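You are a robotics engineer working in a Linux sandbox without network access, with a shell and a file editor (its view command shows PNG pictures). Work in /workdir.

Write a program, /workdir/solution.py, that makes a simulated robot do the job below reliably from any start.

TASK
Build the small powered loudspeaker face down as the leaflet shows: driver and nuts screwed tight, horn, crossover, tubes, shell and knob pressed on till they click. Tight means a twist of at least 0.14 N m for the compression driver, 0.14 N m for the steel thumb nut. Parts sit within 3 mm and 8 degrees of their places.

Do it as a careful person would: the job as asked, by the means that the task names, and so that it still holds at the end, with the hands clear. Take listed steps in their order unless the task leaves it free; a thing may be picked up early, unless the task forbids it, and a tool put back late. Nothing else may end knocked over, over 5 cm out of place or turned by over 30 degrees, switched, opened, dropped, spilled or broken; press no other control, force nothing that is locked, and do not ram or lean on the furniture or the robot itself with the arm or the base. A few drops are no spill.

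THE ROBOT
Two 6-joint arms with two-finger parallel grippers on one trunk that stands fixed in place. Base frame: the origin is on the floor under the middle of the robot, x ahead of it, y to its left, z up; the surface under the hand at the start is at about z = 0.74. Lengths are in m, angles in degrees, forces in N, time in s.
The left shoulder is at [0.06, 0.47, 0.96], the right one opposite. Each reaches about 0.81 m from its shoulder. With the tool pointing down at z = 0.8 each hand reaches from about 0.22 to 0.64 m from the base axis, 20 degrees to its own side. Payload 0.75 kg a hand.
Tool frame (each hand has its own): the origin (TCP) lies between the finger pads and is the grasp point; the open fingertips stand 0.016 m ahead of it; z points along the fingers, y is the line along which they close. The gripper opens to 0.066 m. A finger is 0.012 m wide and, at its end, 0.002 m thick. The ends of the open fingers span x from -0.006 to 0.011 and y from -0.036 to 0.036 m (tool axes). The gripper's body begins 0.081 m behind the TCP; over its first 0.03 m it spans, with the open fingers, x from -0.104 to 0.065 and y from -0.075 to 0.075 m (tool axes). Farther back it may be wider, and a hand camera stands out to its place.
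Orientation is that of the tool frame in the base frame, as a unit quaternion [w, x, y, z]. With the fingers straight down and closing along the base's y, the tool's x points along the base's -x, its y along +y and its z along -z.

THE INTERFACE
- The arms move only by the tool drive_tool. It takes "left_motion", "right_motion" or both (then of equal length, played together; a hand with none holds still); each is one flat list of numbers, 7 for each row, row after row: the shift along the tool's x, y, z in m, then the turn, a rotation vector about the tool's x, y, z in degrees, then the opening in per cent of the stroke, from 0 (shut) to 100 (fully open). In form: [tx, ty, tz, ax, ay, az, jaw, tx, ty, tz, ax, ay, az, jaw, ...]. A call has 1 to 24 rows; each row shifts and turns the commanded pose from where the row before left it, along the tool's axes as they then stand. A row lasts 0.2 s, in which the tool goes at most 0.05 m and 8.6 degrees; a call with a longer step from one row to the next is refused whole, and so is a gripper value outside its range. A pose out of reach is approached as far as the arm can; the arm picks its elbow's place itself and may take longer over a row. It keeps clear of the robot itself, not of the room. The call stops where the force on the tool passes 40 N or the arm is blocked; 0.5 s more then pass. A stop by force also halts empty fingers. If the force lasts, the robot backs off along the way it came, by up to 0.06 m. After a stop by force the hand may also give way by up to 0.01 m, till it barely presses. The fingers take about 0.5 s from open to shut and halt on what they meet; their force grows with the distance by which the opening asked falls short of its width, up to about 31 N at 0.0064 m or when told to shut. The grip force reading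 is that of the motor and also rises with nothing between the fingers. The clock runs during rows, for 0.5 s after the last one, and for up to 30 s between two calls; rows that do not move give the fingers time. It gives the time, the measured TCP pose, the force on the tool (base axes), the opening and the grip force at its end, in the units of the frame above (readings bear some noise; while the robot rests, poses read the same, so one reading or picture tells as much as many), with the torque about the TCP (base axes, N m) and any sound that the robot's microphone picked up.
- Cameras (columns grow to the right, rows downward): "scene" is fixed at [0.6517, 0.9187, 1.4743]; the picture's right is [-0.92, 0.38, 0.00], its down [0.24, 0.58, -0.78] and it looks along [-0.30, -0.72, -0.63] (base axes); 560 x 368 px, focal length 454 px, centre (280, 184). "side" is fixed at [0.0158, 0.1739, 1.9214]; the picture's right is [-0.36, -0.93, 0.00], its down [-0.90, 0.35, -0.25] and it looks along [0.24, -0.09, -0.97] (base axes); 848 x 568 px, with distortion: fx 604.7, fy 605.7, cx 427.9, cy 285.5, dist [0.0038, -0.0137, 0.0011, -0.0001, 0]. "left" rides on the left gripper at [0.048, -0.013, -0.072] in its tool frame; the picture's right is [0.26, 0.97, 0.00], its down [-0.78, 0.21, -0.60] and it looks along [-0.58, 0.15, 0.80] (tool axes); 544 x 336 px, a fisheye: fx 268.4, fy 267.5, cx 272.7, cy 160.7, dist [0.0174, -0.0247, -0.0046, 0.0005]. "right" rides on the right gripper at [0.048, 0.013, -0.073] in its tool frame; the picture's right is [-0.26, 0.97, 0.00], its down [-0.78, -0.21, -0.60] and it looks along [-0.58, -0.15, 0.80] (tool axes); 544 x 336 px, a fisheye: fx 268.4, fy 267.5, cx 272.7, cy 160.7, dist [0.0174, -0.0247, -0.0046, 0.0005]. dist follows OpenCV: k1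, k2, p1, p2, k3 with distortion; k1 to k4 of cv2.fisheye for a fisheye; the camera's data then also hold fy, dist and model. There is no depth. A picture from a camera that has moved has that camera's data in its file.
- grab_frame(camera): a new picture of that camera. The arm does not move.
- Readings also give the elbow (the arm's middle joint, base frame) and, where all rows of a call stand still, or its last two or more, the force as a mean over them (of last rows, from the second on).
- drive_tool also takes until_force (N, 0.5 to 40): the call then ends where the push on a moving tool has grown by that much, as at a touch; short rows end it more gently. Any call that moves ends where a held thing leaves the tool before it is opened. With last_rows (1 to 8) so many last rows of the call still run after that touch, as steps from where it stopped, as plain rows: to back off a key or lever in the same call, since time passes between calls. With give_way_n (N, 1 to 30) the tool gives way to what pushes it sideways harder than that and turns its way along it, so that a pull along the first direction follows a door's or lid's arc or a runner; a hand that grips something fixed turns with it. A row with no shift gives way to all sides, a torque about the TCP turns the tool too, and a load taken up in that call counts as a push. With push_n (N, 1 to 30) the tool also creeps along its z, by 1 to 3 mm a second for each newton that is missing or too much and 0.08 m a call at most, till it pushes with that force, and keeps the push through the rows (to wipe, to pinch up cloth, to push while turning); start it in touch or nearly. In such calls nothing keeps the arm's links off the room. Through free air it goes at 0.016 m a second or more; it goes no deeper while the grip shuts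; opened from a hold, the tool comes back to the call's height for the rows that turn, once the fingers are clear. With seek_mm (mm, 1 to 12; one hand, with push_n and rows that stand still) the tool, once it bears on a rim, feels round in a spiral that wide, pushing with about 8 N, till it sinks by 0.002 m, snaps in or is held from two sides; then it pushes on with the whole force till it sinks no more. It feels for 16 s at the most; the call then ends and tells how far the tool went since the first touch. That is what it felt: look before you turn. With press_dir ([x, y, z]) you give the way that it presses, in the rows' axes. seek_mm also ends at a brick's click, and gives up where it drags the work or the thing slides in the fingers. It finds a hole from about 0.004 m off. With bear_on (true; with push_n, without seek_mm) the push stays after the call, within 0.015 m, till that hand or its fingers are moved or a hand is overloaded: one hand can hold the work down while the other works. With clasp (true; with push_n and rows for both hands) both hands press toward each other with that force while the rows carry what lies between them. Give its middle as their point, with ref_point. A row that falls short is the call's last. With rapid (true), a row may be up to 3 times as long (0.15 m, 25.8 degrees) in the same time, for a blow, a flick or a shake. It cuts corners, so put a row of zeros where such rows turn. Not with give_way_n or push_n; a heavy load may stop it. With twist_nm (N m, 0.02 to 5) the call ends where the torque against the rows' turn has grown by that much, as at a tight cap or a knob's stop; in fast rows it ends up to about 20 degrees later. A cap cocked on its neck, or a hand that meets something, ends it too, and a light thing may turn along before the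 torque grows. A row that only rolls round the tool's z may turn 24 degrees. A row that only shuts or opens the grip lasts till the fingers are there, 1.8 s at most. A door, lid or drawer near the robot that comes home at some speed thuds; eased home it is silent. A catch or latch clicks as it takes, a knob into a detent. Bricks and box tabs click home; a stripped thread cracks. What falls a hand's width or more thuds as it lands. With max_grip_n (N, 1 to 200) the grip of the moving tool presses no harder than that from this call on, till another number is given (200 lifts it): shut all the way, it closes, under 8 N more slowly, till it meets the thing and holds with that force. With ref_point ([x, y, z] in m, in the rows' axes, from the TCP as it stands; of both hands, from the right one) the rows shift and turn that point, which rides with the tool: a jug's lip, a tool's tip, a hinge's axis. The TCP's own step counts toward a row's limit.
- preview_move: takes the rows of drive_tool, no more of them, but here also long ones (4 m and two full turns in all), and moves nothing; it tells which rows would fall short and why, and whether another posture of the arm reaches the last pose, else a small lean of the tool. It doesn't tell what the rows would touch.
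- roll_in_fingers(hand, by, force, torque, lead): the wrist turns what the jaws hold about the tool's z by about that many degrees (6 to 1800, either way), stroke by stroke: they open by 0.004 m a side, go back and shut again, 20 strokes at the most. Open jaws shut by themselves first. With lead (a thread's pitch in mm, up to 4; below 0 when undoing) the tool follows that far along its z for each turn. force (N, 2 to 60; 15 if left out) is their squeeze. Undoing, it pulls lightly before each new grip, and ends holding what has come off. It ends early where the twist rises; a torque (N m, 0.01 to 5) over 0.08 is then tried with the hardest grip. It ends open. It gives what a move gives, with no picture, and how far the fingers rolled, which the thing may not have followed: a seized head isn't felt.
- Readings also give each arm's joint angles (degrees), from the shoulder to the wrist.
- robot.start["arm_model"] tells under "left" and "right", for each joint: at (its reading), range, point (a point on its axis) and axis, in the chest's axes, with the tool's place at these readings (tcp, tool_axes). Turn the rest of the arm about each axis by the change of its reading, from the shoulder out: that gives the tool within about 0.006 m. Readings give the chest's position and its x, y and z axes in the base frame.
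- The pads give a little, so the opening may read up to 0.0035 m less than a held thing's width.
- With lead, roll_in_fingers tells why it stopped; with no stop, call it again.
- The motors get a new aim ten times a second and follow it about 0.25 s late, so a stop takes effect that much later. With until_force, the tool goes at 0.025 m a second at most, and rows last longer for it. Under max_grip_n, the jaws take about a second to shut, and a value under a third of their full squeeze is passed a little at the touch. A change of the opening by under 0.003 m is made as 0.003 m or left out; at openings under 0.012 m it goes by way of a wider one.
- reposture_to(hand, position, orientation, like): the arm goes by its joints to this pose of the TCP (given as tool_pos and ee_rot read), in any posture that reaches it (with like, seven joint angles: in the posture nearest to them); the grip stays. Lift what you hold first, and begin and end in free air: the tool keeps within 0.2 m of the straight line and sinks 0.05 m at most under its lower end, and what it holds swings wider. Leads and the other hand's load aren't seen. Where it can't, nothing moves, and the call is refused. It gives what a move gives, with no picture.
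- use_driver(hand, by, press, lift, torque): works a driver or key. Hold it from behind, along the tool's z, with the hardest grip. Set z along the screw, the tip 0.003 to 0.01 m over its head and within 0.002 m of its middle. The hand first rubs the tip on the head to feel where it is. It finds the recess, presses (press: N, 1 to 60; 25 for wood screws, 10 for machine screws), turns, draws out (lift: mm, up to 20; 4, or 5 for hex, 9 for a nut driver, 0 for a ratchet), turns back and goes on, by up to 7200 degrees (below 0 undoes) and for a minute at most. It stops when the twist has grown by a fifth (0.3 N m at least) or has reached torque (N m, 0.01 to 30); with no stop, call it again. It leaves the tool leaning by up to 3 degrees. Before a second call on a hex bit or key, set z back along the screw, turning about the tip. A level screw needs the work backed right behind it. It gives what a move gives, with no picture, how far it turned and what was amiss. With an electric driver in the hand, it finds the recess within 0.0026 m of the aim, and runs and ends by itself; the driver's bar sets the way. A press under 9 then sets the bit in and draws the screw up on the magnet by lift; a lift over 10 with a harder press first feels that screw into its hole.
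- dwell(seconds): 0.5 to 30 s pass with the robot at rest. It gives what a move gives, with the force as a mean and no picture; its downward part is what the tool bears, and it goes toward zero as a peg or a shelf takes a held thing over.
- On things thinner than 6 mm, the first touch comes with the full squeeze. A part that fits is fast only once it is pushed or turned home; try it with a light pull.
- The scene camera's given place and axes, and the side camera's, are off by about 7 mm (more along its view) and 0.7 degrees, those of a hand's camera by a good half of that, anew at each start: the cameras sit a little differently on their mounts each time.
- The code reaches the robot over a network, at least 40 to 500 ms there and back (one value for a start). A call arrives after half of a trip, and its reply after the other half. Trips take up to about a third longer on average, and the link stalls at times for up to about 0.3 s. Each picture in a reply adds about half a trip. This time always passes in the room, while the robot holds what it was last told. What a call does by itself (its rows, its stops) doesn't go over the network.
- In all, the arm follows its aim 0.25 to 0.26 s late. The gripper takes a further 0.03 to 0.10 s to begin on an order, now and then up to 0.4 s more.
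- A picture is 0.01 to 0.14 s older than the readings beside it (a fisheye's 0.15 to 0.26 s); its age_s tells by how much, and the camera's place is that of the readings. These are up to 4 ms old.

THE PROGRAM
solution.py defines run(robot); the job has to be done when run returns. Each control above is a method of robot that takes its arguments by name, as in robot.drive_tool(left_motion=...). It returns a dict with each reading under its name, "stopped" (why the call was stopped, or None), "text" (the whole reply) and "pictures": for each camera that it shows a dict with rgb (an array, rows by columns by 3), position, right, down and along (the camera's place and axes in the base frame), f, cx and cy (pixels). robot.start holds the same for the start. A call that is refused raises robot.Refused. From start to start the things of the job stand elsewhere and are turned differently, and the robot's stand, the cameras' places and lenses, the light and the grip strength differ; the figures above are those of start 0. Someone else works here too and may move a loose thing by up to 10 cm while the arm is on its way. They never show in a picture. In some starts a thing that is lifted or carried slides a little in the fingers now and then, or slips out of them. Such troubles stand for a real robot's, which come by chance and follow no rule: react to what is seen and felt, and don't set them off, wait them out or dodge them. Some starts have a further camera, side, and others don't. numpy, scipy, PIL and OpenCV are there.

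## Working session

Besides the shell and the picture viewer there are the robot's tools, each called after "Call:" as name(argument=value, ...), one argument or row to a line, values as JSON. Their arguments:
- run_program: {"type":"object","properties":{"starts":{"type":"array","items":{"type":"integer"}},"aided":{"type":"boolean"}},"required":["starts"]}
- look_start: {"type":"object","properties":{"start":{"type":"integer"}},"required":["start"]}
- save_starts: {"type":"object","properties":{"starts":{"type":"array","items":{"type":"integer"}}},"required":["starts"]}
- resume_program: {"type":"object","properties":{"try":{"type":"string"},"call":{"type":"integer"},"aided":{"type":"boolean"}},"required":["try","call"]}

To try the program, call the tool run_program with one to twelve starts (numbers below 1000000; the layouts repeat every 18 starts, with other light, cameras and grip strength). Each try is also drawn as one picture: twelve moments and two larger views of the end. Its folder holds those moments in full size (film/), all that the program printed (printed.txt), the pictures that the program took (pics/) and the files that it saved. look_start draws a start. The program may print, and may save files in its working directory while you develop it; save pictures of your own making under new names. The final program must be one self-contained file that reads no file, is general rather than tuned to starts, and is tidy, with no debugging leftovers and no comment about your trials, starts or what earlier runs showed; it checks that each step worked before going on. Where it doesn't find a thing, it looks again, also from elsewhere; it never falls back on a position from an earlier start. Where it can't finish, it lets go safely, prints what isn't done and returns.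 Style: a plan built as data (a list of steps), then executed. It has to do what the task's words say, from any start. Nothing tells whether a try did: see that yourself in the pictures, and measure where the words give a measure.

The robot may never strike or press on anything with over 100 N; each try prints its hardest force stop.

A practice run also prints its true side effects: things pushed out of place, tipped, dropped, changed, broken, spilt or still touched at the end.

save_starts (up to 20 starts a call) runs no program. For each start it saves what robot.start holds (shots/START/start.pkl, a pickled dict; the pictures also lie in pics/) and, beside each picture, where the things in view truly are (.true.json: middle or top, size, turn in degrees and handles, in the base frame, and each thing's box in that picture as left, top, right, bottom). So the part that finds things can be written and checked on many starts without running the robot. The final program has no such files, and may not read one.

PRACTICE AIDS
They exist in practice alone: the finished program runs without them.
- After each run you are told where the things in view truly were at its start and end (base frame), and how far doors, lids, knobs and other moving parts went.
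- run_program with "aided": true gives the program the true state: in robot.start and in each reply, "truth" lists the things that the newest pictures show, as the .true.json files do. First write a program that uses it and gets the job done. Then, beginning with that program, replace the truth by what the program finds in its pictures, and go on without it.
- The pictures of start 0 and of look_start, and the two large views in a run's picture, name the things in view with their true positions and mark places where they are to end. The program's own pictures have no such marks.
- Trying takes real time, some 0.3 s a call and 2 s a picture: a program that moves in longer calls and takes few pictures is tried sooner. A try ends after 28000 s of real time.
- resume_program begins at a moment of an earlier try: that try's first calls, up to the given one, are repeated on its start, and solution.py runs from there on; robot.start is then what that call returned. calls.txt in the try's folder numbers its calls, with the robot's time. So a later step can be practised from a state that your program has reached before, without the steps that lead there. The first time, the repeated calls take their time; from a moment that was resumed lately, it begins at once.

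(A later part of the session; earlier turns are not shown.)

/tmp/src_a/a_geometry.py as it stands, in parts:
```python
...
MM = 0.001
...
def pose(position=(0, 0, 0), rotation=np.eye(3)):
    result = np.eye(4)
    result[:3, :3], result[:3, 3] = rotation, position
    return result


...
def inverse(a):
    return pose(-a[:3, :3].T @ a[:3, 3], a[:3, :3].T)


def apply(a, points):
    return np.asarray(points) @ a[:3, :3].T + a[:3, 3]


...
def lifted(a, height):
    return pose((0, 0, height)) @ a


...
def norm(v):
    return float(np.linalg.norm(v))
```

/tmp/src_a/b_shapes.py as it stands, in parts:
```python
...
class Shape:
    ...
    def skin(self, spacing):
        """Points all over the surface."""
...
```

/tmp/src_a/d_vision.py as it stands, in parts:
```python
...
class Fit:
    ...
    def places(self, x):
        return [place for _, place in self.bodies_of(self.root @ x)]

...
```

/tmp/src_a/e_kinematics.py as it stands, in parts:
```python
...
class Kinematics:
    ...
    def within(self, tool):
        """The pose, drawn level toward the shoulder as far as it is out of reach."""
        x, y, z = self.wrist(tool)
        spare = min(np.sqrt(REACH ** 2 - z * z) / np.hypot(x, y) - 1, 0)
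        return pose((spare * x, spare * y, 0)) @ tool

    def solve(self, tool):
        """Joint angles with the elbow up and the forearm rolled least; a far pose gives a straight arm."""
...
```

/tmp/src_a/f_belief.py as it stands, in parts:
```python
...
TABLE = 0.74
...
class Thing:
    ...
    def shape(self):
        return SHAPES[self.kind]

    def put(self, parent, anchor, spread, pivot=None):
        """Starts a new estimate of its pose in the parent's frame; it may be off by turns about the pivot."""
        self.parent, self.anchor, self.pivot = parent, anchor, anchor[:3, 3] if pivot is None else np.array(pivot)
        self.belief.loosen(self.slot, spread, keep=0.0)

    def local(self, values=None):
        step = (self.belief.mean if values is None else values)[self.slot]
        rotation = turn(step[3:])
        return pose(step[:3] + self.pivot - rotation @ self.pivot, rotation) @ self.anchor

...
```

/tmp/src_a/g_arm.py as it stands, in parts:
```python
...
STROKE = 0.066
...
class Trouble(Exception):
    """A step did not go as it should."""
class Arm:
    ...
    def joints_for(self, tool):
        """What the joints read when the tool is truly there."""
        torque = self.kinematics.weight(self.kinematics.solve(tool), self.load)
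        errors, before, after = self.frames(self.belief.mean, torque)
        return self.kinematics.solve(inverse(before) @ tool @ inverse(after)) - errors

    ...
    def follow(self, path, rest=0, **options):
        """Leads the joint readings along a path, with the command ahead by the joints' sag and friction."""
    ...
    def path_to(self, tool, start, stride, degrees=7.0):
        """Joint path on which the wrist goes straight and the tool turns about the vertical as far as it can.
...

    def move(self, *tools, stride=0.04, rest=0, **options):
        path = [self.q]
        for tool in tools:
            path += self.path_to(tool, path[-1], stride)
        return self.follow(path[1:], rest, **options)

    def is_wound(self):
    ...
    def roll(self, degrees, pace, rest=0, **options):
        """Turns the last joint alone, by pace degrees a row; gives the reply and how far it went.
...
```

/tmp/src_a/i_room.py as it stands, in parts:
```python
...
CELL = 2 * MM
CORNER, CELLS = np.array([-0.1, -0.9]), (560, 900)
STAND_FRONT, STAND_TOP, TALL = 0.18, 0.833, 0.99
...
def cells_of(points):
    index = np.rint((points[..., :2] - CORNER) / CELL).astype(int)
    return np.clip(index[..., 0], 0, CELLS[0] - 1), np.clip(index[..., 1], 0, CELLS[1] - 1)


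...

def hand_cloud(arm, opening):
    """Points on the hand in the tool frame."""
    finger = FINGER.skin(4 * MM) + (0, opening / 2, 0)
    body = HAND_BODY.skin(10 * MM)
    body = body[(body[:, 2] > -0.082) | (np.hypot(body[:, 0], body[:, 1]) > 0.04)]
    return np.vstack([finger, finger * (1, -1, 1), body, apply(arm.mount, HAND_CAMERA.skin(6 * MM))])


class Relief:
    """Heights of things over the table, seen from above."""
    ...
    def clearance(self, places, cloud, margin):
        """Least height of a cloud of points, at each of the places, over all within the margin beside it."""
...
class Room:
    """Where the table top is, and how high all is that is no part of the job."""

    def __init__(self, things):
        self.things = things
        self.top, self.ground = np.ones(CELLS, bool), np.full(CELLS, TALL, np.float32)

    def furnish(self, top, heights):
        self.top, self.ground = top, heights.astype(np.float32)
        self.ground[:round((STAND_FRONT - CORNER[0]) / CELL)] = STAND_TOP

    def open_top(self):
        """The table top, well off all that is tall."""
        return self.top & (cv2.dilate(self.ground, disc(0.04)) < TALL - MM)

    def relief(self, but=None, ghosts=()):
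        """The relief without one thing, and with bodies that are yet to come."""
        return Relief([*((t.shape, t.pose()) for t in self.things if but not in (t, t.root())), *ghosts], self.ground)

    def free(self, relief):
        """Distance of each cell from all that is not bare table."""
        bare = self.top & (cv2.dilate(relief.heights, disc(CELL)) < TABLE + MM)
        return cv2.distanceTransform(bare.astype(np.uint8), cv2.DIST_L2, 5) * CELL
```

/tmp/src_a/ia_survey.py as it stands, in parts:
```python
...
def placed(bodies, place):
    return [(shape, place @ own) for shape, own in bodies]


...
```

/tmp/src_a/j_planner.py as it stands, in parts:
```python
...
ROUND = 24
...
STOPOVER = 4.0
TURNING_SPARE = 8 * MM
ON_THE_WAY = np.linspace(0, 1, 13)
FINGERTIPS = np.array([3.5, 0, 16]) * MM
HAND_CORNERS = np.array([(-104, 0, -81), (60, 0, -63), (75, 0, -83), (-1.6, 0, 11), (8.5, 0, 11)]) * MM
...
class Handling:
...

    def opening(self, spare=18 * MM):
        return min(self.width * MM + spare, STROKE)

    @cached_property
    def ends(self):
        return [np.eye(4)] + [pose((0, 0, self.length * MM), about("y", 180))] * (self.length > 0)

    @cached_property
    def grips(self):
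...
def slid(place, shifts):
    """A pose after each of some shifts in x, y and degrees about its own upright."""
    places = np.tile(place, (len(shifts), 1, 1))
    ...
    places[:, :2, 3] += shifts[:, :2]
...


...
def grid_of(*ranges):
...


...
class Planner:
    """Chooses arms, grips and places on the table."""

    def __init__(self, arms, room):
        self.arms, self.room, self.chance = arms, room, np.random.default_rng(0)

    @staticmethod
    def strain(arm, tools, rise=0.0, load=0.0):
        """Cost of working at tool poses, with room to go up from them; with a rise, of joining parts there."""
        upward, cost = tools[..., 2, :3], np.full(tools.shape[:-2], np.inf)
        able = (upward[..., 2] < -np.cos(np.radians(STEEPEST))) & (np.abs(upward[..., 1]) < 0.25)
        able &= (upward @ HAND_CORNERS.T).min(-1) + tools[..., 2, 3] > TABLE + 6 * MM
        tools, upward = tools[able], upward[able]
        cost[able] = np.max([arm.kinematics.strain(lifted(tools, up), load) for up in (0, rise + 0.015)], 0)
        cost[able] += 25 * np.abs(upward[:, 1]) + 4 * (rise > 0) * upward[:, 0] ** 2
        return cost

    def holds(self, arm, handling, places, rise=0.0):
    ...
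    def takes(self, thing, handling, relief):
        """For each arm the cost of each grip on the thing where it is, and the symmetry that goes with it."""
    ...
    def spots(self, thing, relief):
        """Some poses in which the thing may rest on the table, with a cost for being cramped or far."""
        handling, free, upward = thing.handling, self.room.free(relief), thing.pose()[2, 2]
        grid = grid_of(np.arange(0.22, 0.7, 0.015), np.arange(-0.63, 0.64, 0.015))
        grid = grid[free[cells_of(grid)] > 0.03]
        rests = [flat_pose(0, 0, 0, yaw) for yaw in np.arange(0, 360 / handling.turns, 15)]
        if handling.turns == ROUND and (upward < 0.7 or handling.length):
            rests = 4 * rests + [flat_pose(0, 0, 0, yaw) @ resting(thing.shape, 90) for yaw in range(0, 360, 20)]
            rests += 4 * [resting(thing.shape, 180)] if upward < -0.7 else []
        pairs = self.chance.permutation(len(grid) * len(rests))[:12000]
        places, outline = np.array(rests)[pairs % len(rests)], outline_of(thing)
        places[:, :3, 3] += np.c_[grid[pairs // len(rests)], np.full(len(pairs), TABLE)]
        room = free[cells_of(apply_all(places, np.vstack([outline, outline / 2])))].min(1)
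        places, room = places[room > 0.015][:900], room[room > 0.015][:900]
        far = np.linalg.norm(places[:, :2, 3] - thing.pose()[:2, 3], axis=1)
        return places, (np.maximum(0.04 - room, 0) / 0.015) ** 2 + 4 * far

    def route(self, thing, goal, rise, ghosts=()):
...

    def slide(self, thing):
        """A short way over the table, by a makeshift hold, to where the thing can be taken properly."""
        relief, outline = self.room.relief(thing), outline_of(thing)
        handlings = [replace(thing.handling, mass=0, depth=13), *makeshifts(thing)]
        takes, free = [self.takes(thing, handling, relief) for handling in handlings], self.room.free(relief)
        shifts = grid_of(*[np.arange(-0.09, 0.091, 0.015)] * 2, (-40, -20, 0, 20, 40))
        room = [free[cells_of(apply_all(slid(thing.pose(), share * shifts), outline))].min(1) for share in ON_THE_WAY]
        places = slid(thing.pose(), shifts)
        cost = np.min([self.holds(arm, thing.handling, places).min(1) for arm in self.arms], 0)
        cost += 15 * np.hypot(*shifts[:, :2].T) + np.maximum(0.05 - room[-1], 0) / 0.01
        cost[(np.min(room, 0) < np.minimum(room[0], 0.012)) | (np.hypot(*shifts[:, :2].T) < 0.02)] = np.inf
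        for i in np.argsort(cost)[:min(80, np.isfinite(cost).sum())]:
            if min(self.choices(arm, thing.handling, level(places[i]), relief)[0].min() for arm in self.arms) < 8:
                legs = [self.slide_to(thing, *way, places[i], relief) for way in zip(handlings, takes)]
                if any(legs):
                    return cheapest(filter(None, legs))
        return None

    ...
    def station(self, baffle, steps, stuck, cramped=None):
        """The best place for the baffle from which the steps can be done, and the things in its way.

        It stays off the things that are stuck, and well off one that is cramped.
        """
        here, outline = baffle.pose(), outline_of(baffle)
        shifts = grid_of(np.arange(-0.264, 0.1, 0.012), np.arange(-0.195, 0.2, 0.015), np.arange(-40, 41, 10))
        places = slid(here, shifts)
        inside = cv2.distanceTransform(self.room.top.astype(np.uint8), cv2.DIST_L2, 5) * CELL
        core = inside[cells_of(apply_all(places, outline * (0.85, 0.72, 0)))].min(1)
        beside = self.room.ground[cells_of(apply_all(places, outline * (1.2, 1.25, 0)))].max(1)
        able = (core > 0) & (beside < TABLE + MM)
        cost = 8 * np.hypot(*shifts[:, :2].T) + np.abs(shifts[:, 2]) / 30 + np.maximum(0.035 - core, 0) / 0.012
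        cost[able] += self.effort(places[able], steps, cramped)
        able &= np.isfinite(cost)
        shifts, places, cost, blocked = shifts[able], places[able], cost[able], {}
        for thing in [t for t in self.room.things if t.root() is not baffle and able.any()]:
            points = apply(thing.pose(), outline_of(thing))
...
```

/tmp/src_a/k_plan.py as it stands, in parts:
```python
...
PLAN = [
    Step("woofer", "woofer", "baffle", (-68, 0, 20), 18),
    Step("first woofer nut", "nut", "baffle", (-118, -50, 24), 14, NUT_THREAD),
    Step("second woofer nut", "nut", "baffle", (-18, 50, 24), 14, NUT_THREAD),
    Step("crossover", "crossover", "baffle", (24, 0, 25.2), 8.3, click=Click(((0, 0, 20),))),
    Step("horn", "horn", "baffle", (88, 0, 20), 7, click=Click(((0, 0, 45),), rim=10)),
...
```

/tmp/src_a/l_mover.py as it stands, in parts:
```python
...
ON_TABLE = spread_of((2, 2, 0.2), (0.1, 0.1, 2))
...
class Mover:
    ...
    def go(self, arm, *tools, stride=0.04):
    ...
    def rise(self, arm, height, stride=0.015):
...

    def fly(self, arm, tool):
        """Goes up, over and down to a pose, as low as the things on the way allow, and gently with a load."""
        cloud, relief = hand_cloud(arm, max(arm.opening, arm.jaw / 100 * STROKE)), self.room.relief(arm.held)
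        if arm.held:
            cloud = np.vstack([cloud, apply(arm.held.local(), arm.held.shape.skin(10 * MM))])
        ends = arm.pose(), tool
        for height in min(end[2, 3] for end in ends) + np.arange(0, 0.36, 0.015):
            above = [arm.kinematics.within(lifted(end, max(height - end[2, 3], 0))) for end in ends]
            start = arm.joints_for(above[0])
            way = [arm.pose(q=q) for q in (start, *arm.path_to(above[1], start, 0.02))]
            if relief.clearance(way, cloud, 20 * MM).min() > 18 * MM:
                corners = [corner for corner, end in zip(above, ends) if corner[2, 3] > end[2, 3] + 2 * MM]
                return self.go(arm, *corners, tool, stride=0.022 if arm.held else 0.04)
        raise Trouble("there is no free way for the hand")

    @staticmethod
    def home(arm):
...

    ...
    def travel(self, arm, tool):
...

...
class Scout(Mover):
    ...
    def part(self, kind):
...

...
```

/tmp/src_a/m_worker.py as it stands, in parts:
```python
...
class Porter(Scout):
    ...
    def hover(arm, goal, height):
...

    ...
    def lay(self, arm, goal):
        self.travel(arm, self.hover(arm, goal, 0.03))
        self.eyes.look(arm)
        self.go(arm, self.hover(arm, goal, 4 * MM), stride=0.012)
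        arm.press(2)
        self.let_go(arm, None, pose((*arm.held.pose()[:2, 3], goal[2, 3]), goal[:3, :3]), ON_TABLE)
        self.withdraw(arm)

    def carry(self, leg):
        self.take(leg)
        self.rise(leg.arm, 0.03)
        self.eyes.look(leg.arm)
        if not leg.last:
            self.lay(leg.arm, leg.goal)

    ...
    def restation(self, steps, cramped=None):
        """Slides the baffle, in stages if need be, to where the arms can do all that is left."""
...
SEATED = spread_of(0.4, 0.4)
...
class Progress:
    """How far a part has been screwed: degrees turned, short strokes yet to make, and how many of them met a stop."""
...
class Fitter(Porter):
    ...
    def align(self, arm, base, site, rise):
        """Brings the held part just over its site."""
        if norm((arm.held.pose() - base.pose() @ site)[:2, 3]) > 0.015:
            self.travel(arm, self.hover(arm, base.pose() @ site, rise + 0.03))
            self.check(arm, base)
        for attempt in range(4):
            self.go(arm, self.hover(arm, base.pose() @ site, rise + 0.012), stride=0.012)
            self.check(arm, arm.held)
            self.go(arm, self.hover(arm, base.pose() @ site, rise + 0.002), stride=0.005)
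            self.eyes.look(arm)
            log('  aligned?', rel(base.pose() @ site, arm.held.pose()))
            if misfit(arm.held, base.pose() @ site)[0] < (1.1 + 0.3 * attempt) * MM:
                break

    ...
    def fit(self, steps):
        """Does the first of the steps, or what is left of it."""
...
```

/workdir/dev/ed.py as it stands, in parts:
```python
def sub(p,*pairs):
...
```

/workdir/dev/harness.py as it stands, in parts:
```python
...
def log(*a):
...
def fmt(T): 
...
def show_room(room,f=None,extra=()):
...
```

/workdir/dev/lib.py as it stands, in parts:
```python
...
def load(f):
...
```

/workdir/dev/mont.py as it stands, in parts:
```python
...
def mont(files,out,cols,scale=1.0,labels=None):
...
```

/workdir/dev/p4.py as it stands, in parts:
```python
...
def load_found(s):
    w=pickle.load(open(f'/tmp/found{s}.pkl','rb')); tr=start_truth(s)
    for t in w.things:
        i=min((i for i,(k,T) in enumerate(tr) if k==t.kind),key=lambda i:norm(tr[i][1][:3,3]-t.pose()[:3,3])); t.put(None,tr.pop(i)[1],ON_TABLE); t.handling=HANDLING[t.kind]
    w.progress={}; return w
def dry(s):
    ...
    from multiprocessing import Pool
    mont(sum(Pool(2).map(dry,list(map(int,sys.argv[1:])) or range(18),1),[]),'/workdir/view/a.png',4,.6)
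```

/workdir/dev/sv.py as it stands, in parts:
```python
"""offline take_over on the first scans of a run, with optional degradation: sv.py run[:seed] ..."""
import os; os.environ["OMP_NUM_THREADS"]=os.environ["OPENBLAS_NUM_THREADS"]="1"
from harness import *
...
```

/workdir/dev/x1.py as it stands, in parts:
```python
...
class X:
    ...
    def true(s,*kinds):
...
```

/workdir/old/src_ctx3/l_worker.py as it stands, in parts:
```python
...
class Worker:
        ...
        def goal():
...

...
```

```bash
cd /workdir && python3 - <<'E'
import sys; sys.path.insert(0,'dev')
from ed import sub
sub('src/i_room.py',
('''    def open_top(self):''','''    def inland(self):
        """Distance of each cell from the edge of the table top."""
        return cv2.distanceTransform(self.top.astype(np.uint8), cv2.DIST_L2, 5) * CELL

    def open_top(self):'''))
sub('src/j_planner.py',
('''        inside = cv2.distanceTransform(self.room.top.astype(np.uint8), cv2.DIST_L2, 5) * CELL
        core = inside[cells_of''','''        core = self.room.inland()[cells_of'''),
('''TURNING_SPARE = 8 * MM
''','''TURNING_SPARE = 8 * MM
ROLLS_ON = 0.12
'''),
('''    def opening(self, spare=18 * MM):
        return min(self.width * MM + spare, STROKE)
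''','''    def opening(self, spare=18 * MM):
        return min(self.width * MM + spare, STROKE)

    @property
    def lift(self):
        """How high the part is carried over what is under it."""
        return 0.021 + 0.022 * self.mass
'''),
('''        return places, (np.maximum(0.04 - room, 0) / 0.015) ** 2 + 4 * far
''','''        brink = np.exp(-self.room.inland()[cells_of(places[:, :2, 3])] / ROLLS_ON) * (handling.turns == ROUND)
        return places, (np.maximum(0.04 - room, 0) / 0.015) ** 2 + 4 * far + 4 * brink
'''),
('''    def slide(self, thing):
''','''    def detour(self, arm, tool, relief, cloud):
        """A pose to pass, if any, by which a round part keeps lower and further from the edge on its way to a goal."""
        corner, pitch, counts, inland = np.array([0.2, -0.66]), 0.02, np.array([26, 67]), self.room.inland()
        grid = corner + pitch * grid_of(*map(range, counts))
        bearings = [np.degrees(np.arctan2(*(p - arm.kinematics.shoulder[:2]).T[::-1])) for p in (grid, tool[:2, 3])]
        tools = slid(tool, np.c_[grid - tool[:2, 3], bearings[0] - bearings[1]])
        tools[:, 2, 3] += 0.02 - relief.clearance(tools, cloud, 20 * MM)
        points = tools[:, :3, 3]

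        def hazard(a, b):
            a, b = np.broadcast_arrays(np.reshape(a, (-1, 1, 3)), np.reshape(b, (-1, 1, 3)))
            line = a + ON_THE_WAY[:, None] * (b - a)
            cells = np.clip(np.rint((line[..., :2] - corner) / pitch).astype(int), 0, counts - 1)
            line[..., 2] = np.maximum(line[..., 2], points[cells @ (counts[1], 1), 2]).max(1, keepdims=True)
            line = np.hstack([a, line, b])
            middles = (line[:, 1:] + line[:, :-1]) / 2
            harm = 0.004 + (middles[..., 2] - TABLE - 0.015) * np.exp(-inland[cells_of(middles)] / ROLLS_ON)
            return (np.linalg.norm(np.diff(line, axis=1), axis=-1) * harm).sum(1)

        start, end = arm.pose()[:3, 3], tool[:3, 3]
        strain = np.maximum(*(arm.kinematics.strain(lifted(tools, up), arm.load) for up in (0, 0.06)))
        cost = (hazard(start, points) + hazard(points, end)) * (1.15 + 0.03 * strain)
        return [tools[np.argmin(cost)]] if cost.min() < hazard(start, end)[0] else []

    def slide(self, thing):
'''))
sub('src/l_mover.py',
('''    def fly(self, arm, tool):
        """Goes up, over and down to a pose, as low as the things on the way allow, and gently with a load."""
        cloud, relief = hand_cloud(arm, max(arm.opening, arm.jaw / 100 * STROKE)), self.room.relief(arm.held)
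        if arm.held:
            cloud = np.vstack([cloud, apply(arm.held.local(), arm.held.shape.skin(10 * MM))])
        ends = arm.pose(), tool
        for height in''','''    @staticmethod
    def flight(arm, ends, relief, cloud):
        """The poses on a way up, over and down from one pose to another, as low as the things on the way allow."""
        for height in'''),
('''                corners = [corner for corner, end in zip(above, ends) if corner[2, 3] > end[2, 3] + 2 * MM]
                return self.go(arm, *corners, tool, stride=0.022 if arm.held else 0.04)
        raise Trouble("there is no free way for the hand")
''','''                return [*(corner for corner, end in zip(above, ends) if corner[2, 3] > end[2, 3] + 2 * MM), ends[1]]
        raise Trouble("there is no free way for the hand")

    def fly(self, arm, tool):
        """Goes to a pose, gently with a load."""
        cloud, relief = hand_cloud(arm, max(arm.opening, arm.jaw / 100 * STROKE)), self.room.relief(arm.held)
        stops = [arm.pose(), tool]
        if arm.held:
            cloud = np.vstack([cloud, apply(arm.held.local(), arm.held.shape.skin(10 * MM))])
            stops[1:1] = self.planner.detour(arm, tool, relief, cloud) if arm.held.handling.turns == ROUND else []
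        way = [corner for ends in zip(stops, stops[1:]) for corner in self.flight(arm, ends, relief, cloud)]
        log('  way', *(fmt(t) for t in (stops[0], *way) if arm.held))
        self.go(arm, *way, stride=0.022 if arm.held else 0.04)
'''))
sub('src/m_worker.py',
('self.travel(arm, self.hover(arm, goal, 0.03))','self.travel(arm, self.hover(arm, goal, arm.held.handling.lift))'),
('self.rise(leg.arm, 0.03)','self.rise(leg.arm, leg.handling.lift)'),
('self.travel(arm, self.hover(arm, base.pose() @ site, rise + 0.03))','self.travel(arm, self.hover(arm, base.pose() @ site, rise + arm.held.handling.lift))'))
E
cat > dev/dt.py <<'E'
"""draw the carry ways of round things in a dry run: dt.py starts"""
import os; os.environ["OMP_NUM_THREADS"]=os.environ["OPENBLAS_NUM_THREADS"]="1"
from p4 import *
def ways(s):
    w=load_found(27 if s==9 else s); ims=[]; out=[]
    def carry(leg,tag=''):
        t,arm=leg.thing,leg.arm
        if not tag and t.handling.turns==ROUND:
            T=t.pose()@leg.twin; rise=0 if not leg.last else PLAN[len(w.done)].rise*MM
            arm.q=arm.joints_for(lifted(T@leg.grip,t.handling.lift)); t.put(arm,inverse(leg.grip),ON_TABLE); arm.held=t; arm.opening=t.handling.width*MM; arm.jaw=0
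            im=show_room(w.room); res=[]
            for k,col in((0,(0,0,255)),(1,(255,0,0))):
                det=w.planner.detour
                if not k: w.planner.detour=lambda *a:[]
                got=[]; w.go=lambda a,*tools,stride:got.extend(tools); t0=time.process_time(); w.fly(arm,w.hover(arm,leg.goal,rise+t.handling.lift)); dt=time.process_time()-t0
                if not k: del w.planner.detour
                path=[arm.q]
                for g in got: path+=arm.path_to(g,path[-1],.022)
                P=np.array([arm.pose(q=q)[:3,3] for q in path]); harm=(P[:,2]-TABLE-.015)*np.exp(-w.room.inland()[cells_of(P)]/.12)
                res.append(f'{len(P)}r {harm.sum():.2f}')
                for p in P:
                    i,j=cells_of(p); cv2.circle(im,(int(799-j),int(449-i)),max(1,int((p[2]-TABLE)/.035)),col,1)
            cv2.putText(im,f'{s} {t.kind} {res[0]} > {res[1]} {dt:.1f}s',(5,20),0,.7,(0,0,0),2); ims.append(im); out.append([float(x) for r in res for x in r.replace('r','').split()])
            arm.held=None
        t.put(None,leg.goal,ON_TABLE); w.cur=t
    def seat(arm,step,site): w.cur.put(w.part(step.base),site,SEATED); w.placed[step]=w.cur; w.sites[step]=site; w.progress[step]=Progress(); w.arms[0].clicks+=1
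    nop=lambda *a:None
    w.carry,w.seat,w.drag,w.screw,w.inspect=carry,seat,lambda leg:carry(leg,'~'),nop,nop
    w.restation(PLAN)
    for i in range(len(PLAN)): w.fit(PLAN[i:])
    print(s,len(out),np.sum(out,0)); return ims
mont(sum(map(ways,map(int,sys.argv[1:])),[]),'/workdir/view/a.png',4,.5)
E
cd dev && time python3 dt.py 13 2>&1 | tail
```

```text
13 12 [361.    10.77 397.     9.15]
real	0m37.983s
user	0m30.429s
sys	0m0.308s
```

View /workdir/view/a.png

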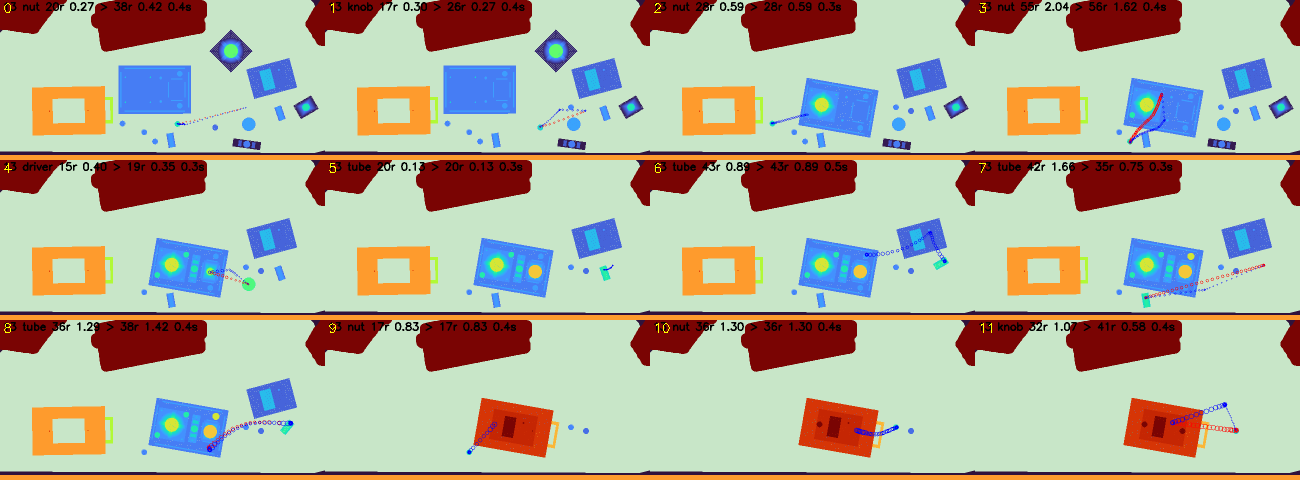

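```bash
cd /workdir && grep -n "def choices" -A42 src/j_planner.py; cat /tmp/sv_a.txt | grep -v "bad \[\] missing \[\]"; wc -l /tmp/sv_a.txt
```

```text
188:    def choices(self, arm, handling, place, relief, wanted=True, rise=0.0):
189-        """For each wanted grip, the least cost of it on a part at a place, and the symmetric place that gives it."""
190-        places = place @ handling.symmetries
191-        tools = places[:, None] @ handling.grips
192-        cost = np.where(wanted, self.strain(arm, tools, rise, handling.mass), np.inf)
193-        able, cloud = np.isfinite(cost), hand_cloud(arm, handling.opening())
194-        cost[able] += np.max([relief.crowding(backed(tools[able], back), cloud) for back in (0, 0.02, 0.05)], 0)
195-        cost[able] += self.chance.uniform(0, 0.2, able.sum())
196-        return cost.min(0), places[cost.argmin(0)]
197-
198-    def takes(self, thing, handling, relief):
199-        """For each arm the cost of each grip on the thing where it is, and the symmetry that goes with it."""
200-        own, result = Relief([(t.shape, t.pose()) for t in self.room.things if thing in (t, t.root())]), {}
201-        here = level(thing.pose()) if handling.turns == ROUND else thing.pose()
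202-        for arm in self.arms:
203-            cost, places = self.choices(arm, handling, here, relief)
204-            cloud = hand_cloud(arm, handling.opening())
205-            cost[own.clearance(places @ handling.grips, cloud, 2 * MM) < 0.4 * MM] = np.inf
206-            result[arm] = cost, inverse(thing.pose()) @ places
207-        return result
208-
209-    def legs(self, thing, handling, takes, goal, relief, rise=0.0):
210-        """The best carry to a goal for each arm that has one."""
211-        for arm, (cost, twins) in takes.items():
212-            more, places = self.choices(arm, handling, goal, relief, np.isfinite(cost), rise)
213-            i = np.argmin(cost + more)
214-            if np.isfinite(more[i]):
215-                yield Leg(arm, thing, handling, twins[i], handling.grips[i], places[i], cost[i] + more[i])
216-
217-    def spots(self, thing, relief):
218-        """Some poses in which the thing may rest on the table, with a cost for being cramped or far."""
219-        handling, free, upward = thing.handling, self.room.free(relief), thing.pose()[2, 2]
220-        grid = grid_of(np.arange(0.22, 0.7, 0.015), np.arange(-0.63, 0.64, 0.015))
221-        grid = grid[free[cells_of(grid)] > 0.03]
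222-        rests = [flat_pose(0, 0, 0, yaw) for yaw in np.arange(0, 360 / handling.turns, 15)]
223-        if handling.turns == ROUND and (upward < 0.7 or handling.length):
224-            rests = 4 * rests + [flat_pose(0, 0, 0, yaw) @ resting(thing.shape, 90) for yaw in range(0, 360, 20)]
225-            rests += 4 * [resting(thing.shape, 180)] if upward < -0.7 else []
226-        pairs = self.chance.permutation(len(grid) * len(rests))[:12000]
227-        places, outline = np.array(rests)[pairs % len(rests)], outline_of(thing)
228-        places[:, :3, 3] += np.c_[grid[pairs // len(rests)], np.full(len(pairs), TABLE)]
229-        room = free[cells_of(apply_all(places, np.vstack([outline, outline / 2])))].min(1)
230-        places, room = places[room > 0.015][:900], room[room > 0.015][:900]
023_start56:3 21s tints [-0.34 -0.18] [-0.29 -0.14] top 2.02 bad [] missing ['woofer', 'nut', 'nut', 'crossover', 'horn', 'driver', 'tube', 'tube', 'shell', 'amplifier', 'nut', 'nut', 'knob', 'baffle'] l:[1.02 0.81 0.94] b0.2 n1 r:[1.49 1.63 1.58] b0.1 n1
023_start56:103 27s tints [-0.1  -0.09] [-0.18 -0.18] top 0.81 bad ['she9/1', 'amp9/1', 'cro8/1'] missing [] l:[0.88 0.78 0.86] b0.5 n5 r:[1.1  1.1  1.02] b0.8 n4
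8 /tmp/sv_a.txt
```

```bash
cd /workdir && python3 - <<'E'
import sys,re; sys.path.insert(0,'dev')
from ed import sub
s=open('src/j_planner.py').read()
a=s.index('    def detour(self'); b=s.index('    def slide(self, thing)')
s=s[:a]+'''    def harm(self, points):
        """How bad it would be for a round part to fall from each of some points, and roll."""
        return 0.004 + (points[..., 2] - TABLE - 0.015) * np.exp(-self.room.inland[cells_of(points)] / ROLLS_ON)

    def detours(self, arm, ends, relief, cloud):
        """Some poses to pass, by which a round part may keep lower and further from the edge on its way."""
        corner, pitch, counts = np.array([0.2, -0.66]), 0.02, np.array([26, 67])
        grid, shoulder = corner + pitch * grid_of(*map(range, counts)), arm.kinematics.shoulder
        for like in ends:
            bearings = [np.degrees(np.arctan2(*(point - shoulder[:2]).T[::-1])) for point in (grid, like[:2, 3])]
            tools = slid(like, np.c_[grid - like[:2, 3], bearings[0] - bearings[1]])
            tools[:, 2, 3] += 0.02 - relief.clearance(tools, cloud, 20 * MM)
            points = tools[:, None, :3, 3]
            cost = 0.0
            for end in np.broadcast_to([end[None, None, :3, 3] for end in ends], (2, *points.shape)):
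                line = end + ON_THE_WAY[:, None] * (points - end)
                cells = np.clip(np.rint((line[..., :2] - corner) / pitch).astype(int), 0, counts - 1)
                line[..., 2] = np.maximum(line[..., 2], tools[cells @ (counts[1], 1), 2, 3]).max(1, keepdims=True)
                line = np.hstack([end, line, points])
                lengths = np.linalg.norm(np.diff(line, axis=1), axis=-1)
                cost += (lengths * self.harm((line[:, 1:] + line[:, :-1]) / 2)).sum(1)
            cost *= 30 + np.maximum(*(arm.kinematics.strain(lifted(tools, up), arm.load) for up in (0, 0.06)))
            for _ in range(3):
                best = np.argmin(cost)
                if np.isfinite(cost[best]):
                    yield tools[best]
                cost[np.linalg.norm(grid - grid[best], axis=1) < 0.07] = np.inf

'''+s[b:]
open('src/j_planner.py','w').write(s)
sub('src/j_planner.py',
('self.room.inland()[cells_of(places[:, :2, 3])]','self.room.inland[cells_of(places[:, :2, 3])]'),
('core = self.room.inland()[','core = self.room.inland['),
('''        cost[able] += self.chance.uniform(0, 0.2, able.sum())
''','''        cost[able] += 0.16 * np.abs(arm.kinematics.solve(tools[able])[:, 5]) + self.chance.uniform(0, 0.12, able.sum())
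'''))
sub('src/i_room.py',
('''    def inland(self):
        """Distance of each cell from the edge of the table top."""
        return cv2.distanceTransform(self.top.astype(np.uint8), cv2.DIST_L2, 5) * CELL

''',''),
('''    """Where the table top is, and how high all is that is no part of the job."""''','''    """Where the table top is, how far inland each cell of it lies, and how high all is that is no part of the job."""'''),
('''        self.top, self.ground = np.ones(CELLS, bool), np.full(CELLS, TALL, np.float32)
''','''        self.top, self.inland, self.ground = np.ones(CELLS, bool), np.zeros(CELLS), np.full(CELLS, TALL, np.float32)
'''),
('''        self.top, self.ground = top, heights.astype(np.float32)
''','''        self.top, self.inland, self.ground = top, depth_within(top), heights.astype(np.float32)
'''),
('''        return cv2.distanceTransform(bare.astype(np.uint8), cv2.DIST_L2, 5) * CELL
''','''        return depth_within(bare)
'''),
('''def hand_cloud(''','''def depth_within(cells):
    return cv2.distanceTransform(cells.astype(np.uint8), cv2.DIST_L2, 5) * CELL


def hand_cloud('''))
sub('src/g_arm.py',
('''    def move(self, *tools, stride=0.04, rest=0, **options):
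        path = [self.q]
        for tool in tools:
            path += self.path_to(tool, path[-1], stride)
        return self.follow(path[1:], rest, **options)
''','''    def path_through(self, tools, stride):
        path = [self.q]
        for tool in tools:
            path += self.path_to(tool, path[-1], stride)
        return path[1:]

    def move(self, *tools, stride=0.04, rest=0, **options):
        return self.follow(self.path_through(tools, stride), rest, **options)
'''))
s=open('src/l_mover.py').read()
a=s.index('    @staticmethod\n    def flight('); b=s.index('    @staticmethod\n    def home(')
s=s[:a]+'''    @staticmethod
    def flight(arm, ends, relief, cloud):
        """The poses on a way up, over and down between two poses, as low as things allow; none if there is no way."""
        height = min(end[2, 3] for end in ends)
        while height < TABLE + 0.45:
            above = [arm.kinematics.within(lifted(end, max(height - end[2, 3], 0))) for end in ends]
            start = arm.joints_for(above[0])
            way = [arm.pose(q=q) for q in (start, *arm.path_to(above[1], start, 0.02))]
            lack = 18 * MM - relief.clearance(way, cloud, 20 * MM).min()
            if lack < 0:
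                return [*(corner for corner, end in zip(above, ends) if corner[2, 3] > end[2, 3] + 2 * MM), ends[1]]
            height += np.clip(lack, 0.008, 0.03)
        return []

    def fly(self, arm, tool):
        """Goes to a pose; gently with a load, and with a round one by the way on which a fall would do least harm."""
        cloud, relief = hand_cloud(arm, max(arm.opening, arm.jaw / 100 * STROKE)), self.room.relief(arm.held)
        if arm.held:
            cloud = np.vstack([cloud, apply(arm.held.local(), arm.held.shape.skin(10 * MM))])
        ends, stride = (arm.pose(), tool), 0.022 if arm.held else 0.04
        way = self.flight(arm, ends, relief, cloud)
        if not way:
            raise Trouble("there is no free way for the hand")
        if arm.held and arm.held.handling.turns == ROUND:
            halves = [[self.flight(arm, half, relief, cloud) for half in ((ends[0], stop), (stop, tool))]
                      for stop in self.planner.detours(arm, ends, relief, cloud)]
            ways = [way, *(first + second for first, second in halves if first and second)]
            points = [np.array([arm.pose(q=q)[:3, 3] for q in arm.path_through(way, stride)]) for way in ways]
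            way = ways[np.argmin([self.planner.harm(some).sum() for some in points])]
            log('  way', np.round([self.planner.harm(some).sum() for some in points], 2), *(fmt(t) for t in (ends[0], *way)))
        self.go(arm, *way, stride=stride)

'''+s[b:]
open('src/l_mover.py','w').write(s)
sub('dev/p4.py',("    w.progress={}; return w","    w.room.inland=depth_within(w.room.top); w.progress={}; return w"))
s=open('dev/dt.py').read().replace('w.planner.detour','w.planner.detours').replace('inland()','inland'); open('dev/dt.py','w').write(s)
E
cd dev && time python3 dt.py 13 16 2>&1 | tail
```

```text
13 12 [295.     9.52 330.     6.05]
16 13 [358.    12.63 395.    10.22]
real	1m28.922s
user	1m13.112s
sys	0m0.448s
```

View /workdir/view/a.png

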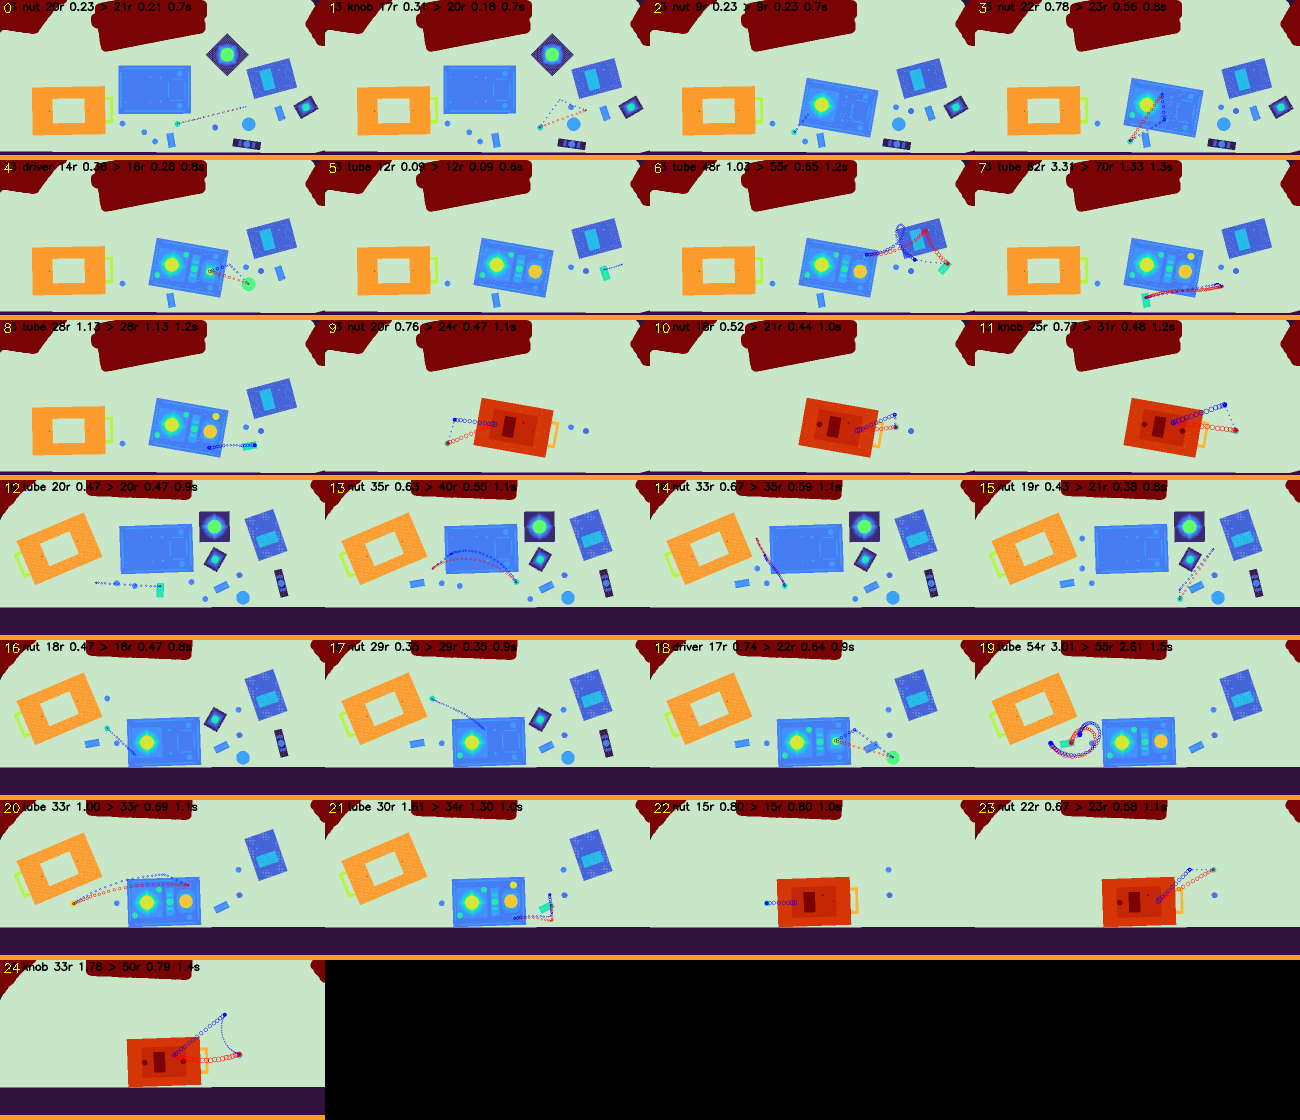

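```bash
cd /workdir/dev && cat > /tmp/ff.py <<'E'
import sys; sys.path.insert(0,'/workdir/dev')
from p4 import *
ims=[]
for s in sys.argv[1:]:
    w=pickle.load(open(f'/tmp/fz{s}.pkl','rb')); w.room.inland=depth_within(w.room.top); ims.append(show_room(w.room))
    bare=Relief([],w.room.ground); nob=Relief([],np.full(CELLS,TABLE,np.float32))
    for t in w.things:
        if not t.parent and t is not w.baffle:
            c=[min(c.min() for c,_ in w.planner.takes(t,t.handling,r).values()) for r in (w.room.relief(t),bare,nob)]
            if c[0]>8: print(s,t.kind,fmt(t.pose()),'dist %.3f'%min(norm((a.kinematics.shoulder-t.pose()[:3,3])[:2]) for a in w.arms),np.round(c,1))
mont(ims,'/workdir/view/a.png',4,.5)
E
python3 /tmp/ff.py 1007 1009 1016 1022 1025 1040 1044; grep -v "bad \[\] missing \[\]" /tmp/sv_a.txt | cut -c1-260; wc -l /tmp/sv_a.txt
```

```text
1007 woofer (694.1,-99.3,740.0) yaw 103.5 tilt 0.0 dist 0.735 [inf inf inf]
1009 nut (586.1,40.7,740.0) yaw 35.5 tilt 0.0 dist 0.679 [inf 3.4 2.7]
1016 nut (582.9,2.7,740.0) yaw -3.2 tilt 0.0 dist 0.701 [inf inf 5.1]
1022 nut (618.3,22.9,740.0) yaw 41.3 tilt 0.0 dist 0.715 [inf inf inf]
1025 nut (706.5,151.5,740.0) yaw 70.1 tilt 0.0 dist 0.721 [inf inf inf]
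1040 nut (659.0,26.3,740.0) yaw -16.7 tilt 0.0 dist 0.746 [inf inf inf]
1044 nut (609.4,23.1,740.0) yaw -104.6 tilt 0.0 dist 0.708 [inf inf 5.3]
023_start56:3 21s tints [-0.34 -0.18] [-0.29 -0.14] top 2.02 bad [] missing ['woofer', 'nut', 'nut', 'crossover', 'horn', 'driver', 'tube', 'tube', 'shell', 'amplifier', 'nut', 'nut', 'knob', 'baffle'] l:[1.02 0.81 0.94] b0.2 n1 r:[1.49 1.63 1.58] b0.1 n1
023_start56:103 27s tints [-0.1  -0.09] [-0.18 -0.18] top 0.81 bad ['she9/1', 'amp9/1', 'cro8/1'] missing [] l:[0.88 0.78 0.86] b0.5 n5 r:[1.1  1.1  1.02] b0.8 n4
023_start58:105 30s tints [-0.22 -0.16] [-0.24 -0.1 ] top 0.78 bad ['amp8/0', 'cro8/0', 'tub8/0'] missing [] l:[0.99 1.06 1.1 ] b0.1 n3 r:[1.09 1.13 1.18] b0.5 n7
20 /tmp/sv_a.txt
```

View /workdir/view/a.png

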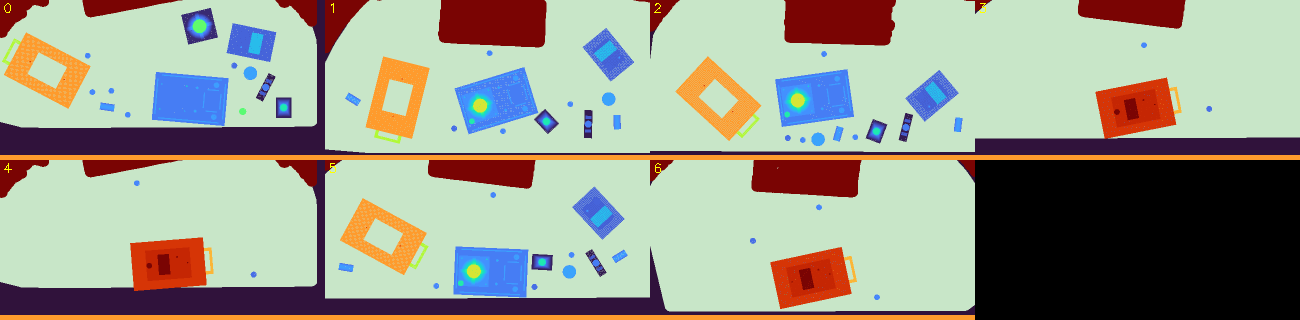

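```bash
cd /workdir && python3 - <<'E'
import json,glob
for s in range(18):
    th={}
    for f in glob.glob(f'shots/{s}/pics/*.true.json'):
        for t in json.load(open(f))['things']: th[(t['name'],tuple(t['centre']))]=t
    b=[t for t in th.values() if t['name']=='speaker baffle'][0]
    print(s,b['centre'][:2],[(t['name'][:8],t['centre'],t.get('size'),t['yaw']) for t in th.values() if t['name'] in('leaflet',)],[t['centre'][:2] for t in th.values() if ('nut' in t['name'] or 'knob' in t['name'] or 'tube' in t['name']) and t['centre'][0]>b['centre'][0]])
E
```

```text
0 [0.44, 0.08] [] [[0.611, 0.05]]
1 [0.44, 0.03] [('leaflet', [0.716, 0.031, 0.873], [0.42, 0.193, 0.265], -93.0)] []
2 [0.5, 0.069] [] []
3 [0.505, 0.046] [('leaflet', [0.765, 0.131, 0.873], [0.42, 0.193, 0.265], -88.0)] []
4 [0.49, 0.13] [] []
5 [0.608, 0.085] [] []
6 [0.49, 0.13] [] []
7 [0.552, 0.135] [] []
8 [0.421, 0.038] [('leaflet', [0.714, -0.047, 0.873], [0.42, 0.193, 0.265], -91.0)] []
9 [0.509, 0.124] [] [[0.668, 0.138]]
10 [0.47, 0.097] [] []
11 [0.445, 0.045] [('leaflet', [0.731, 0.07, 0.873], [0.42, 0.193, 0.265], -86.0)] []
12 [0.493, 0.087] [] []
13 [0.44, 0.08] [('leaflet', [0.72, 0.101, 0.873], [0.42, 0.193, 0.265], -79.0)] []
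14 [0.48, 0.071] [] []
15 [0.44, 0.08] [] []
16 [0.523, 0.073] [] []
17 [0.561, 0.135] [] []
```

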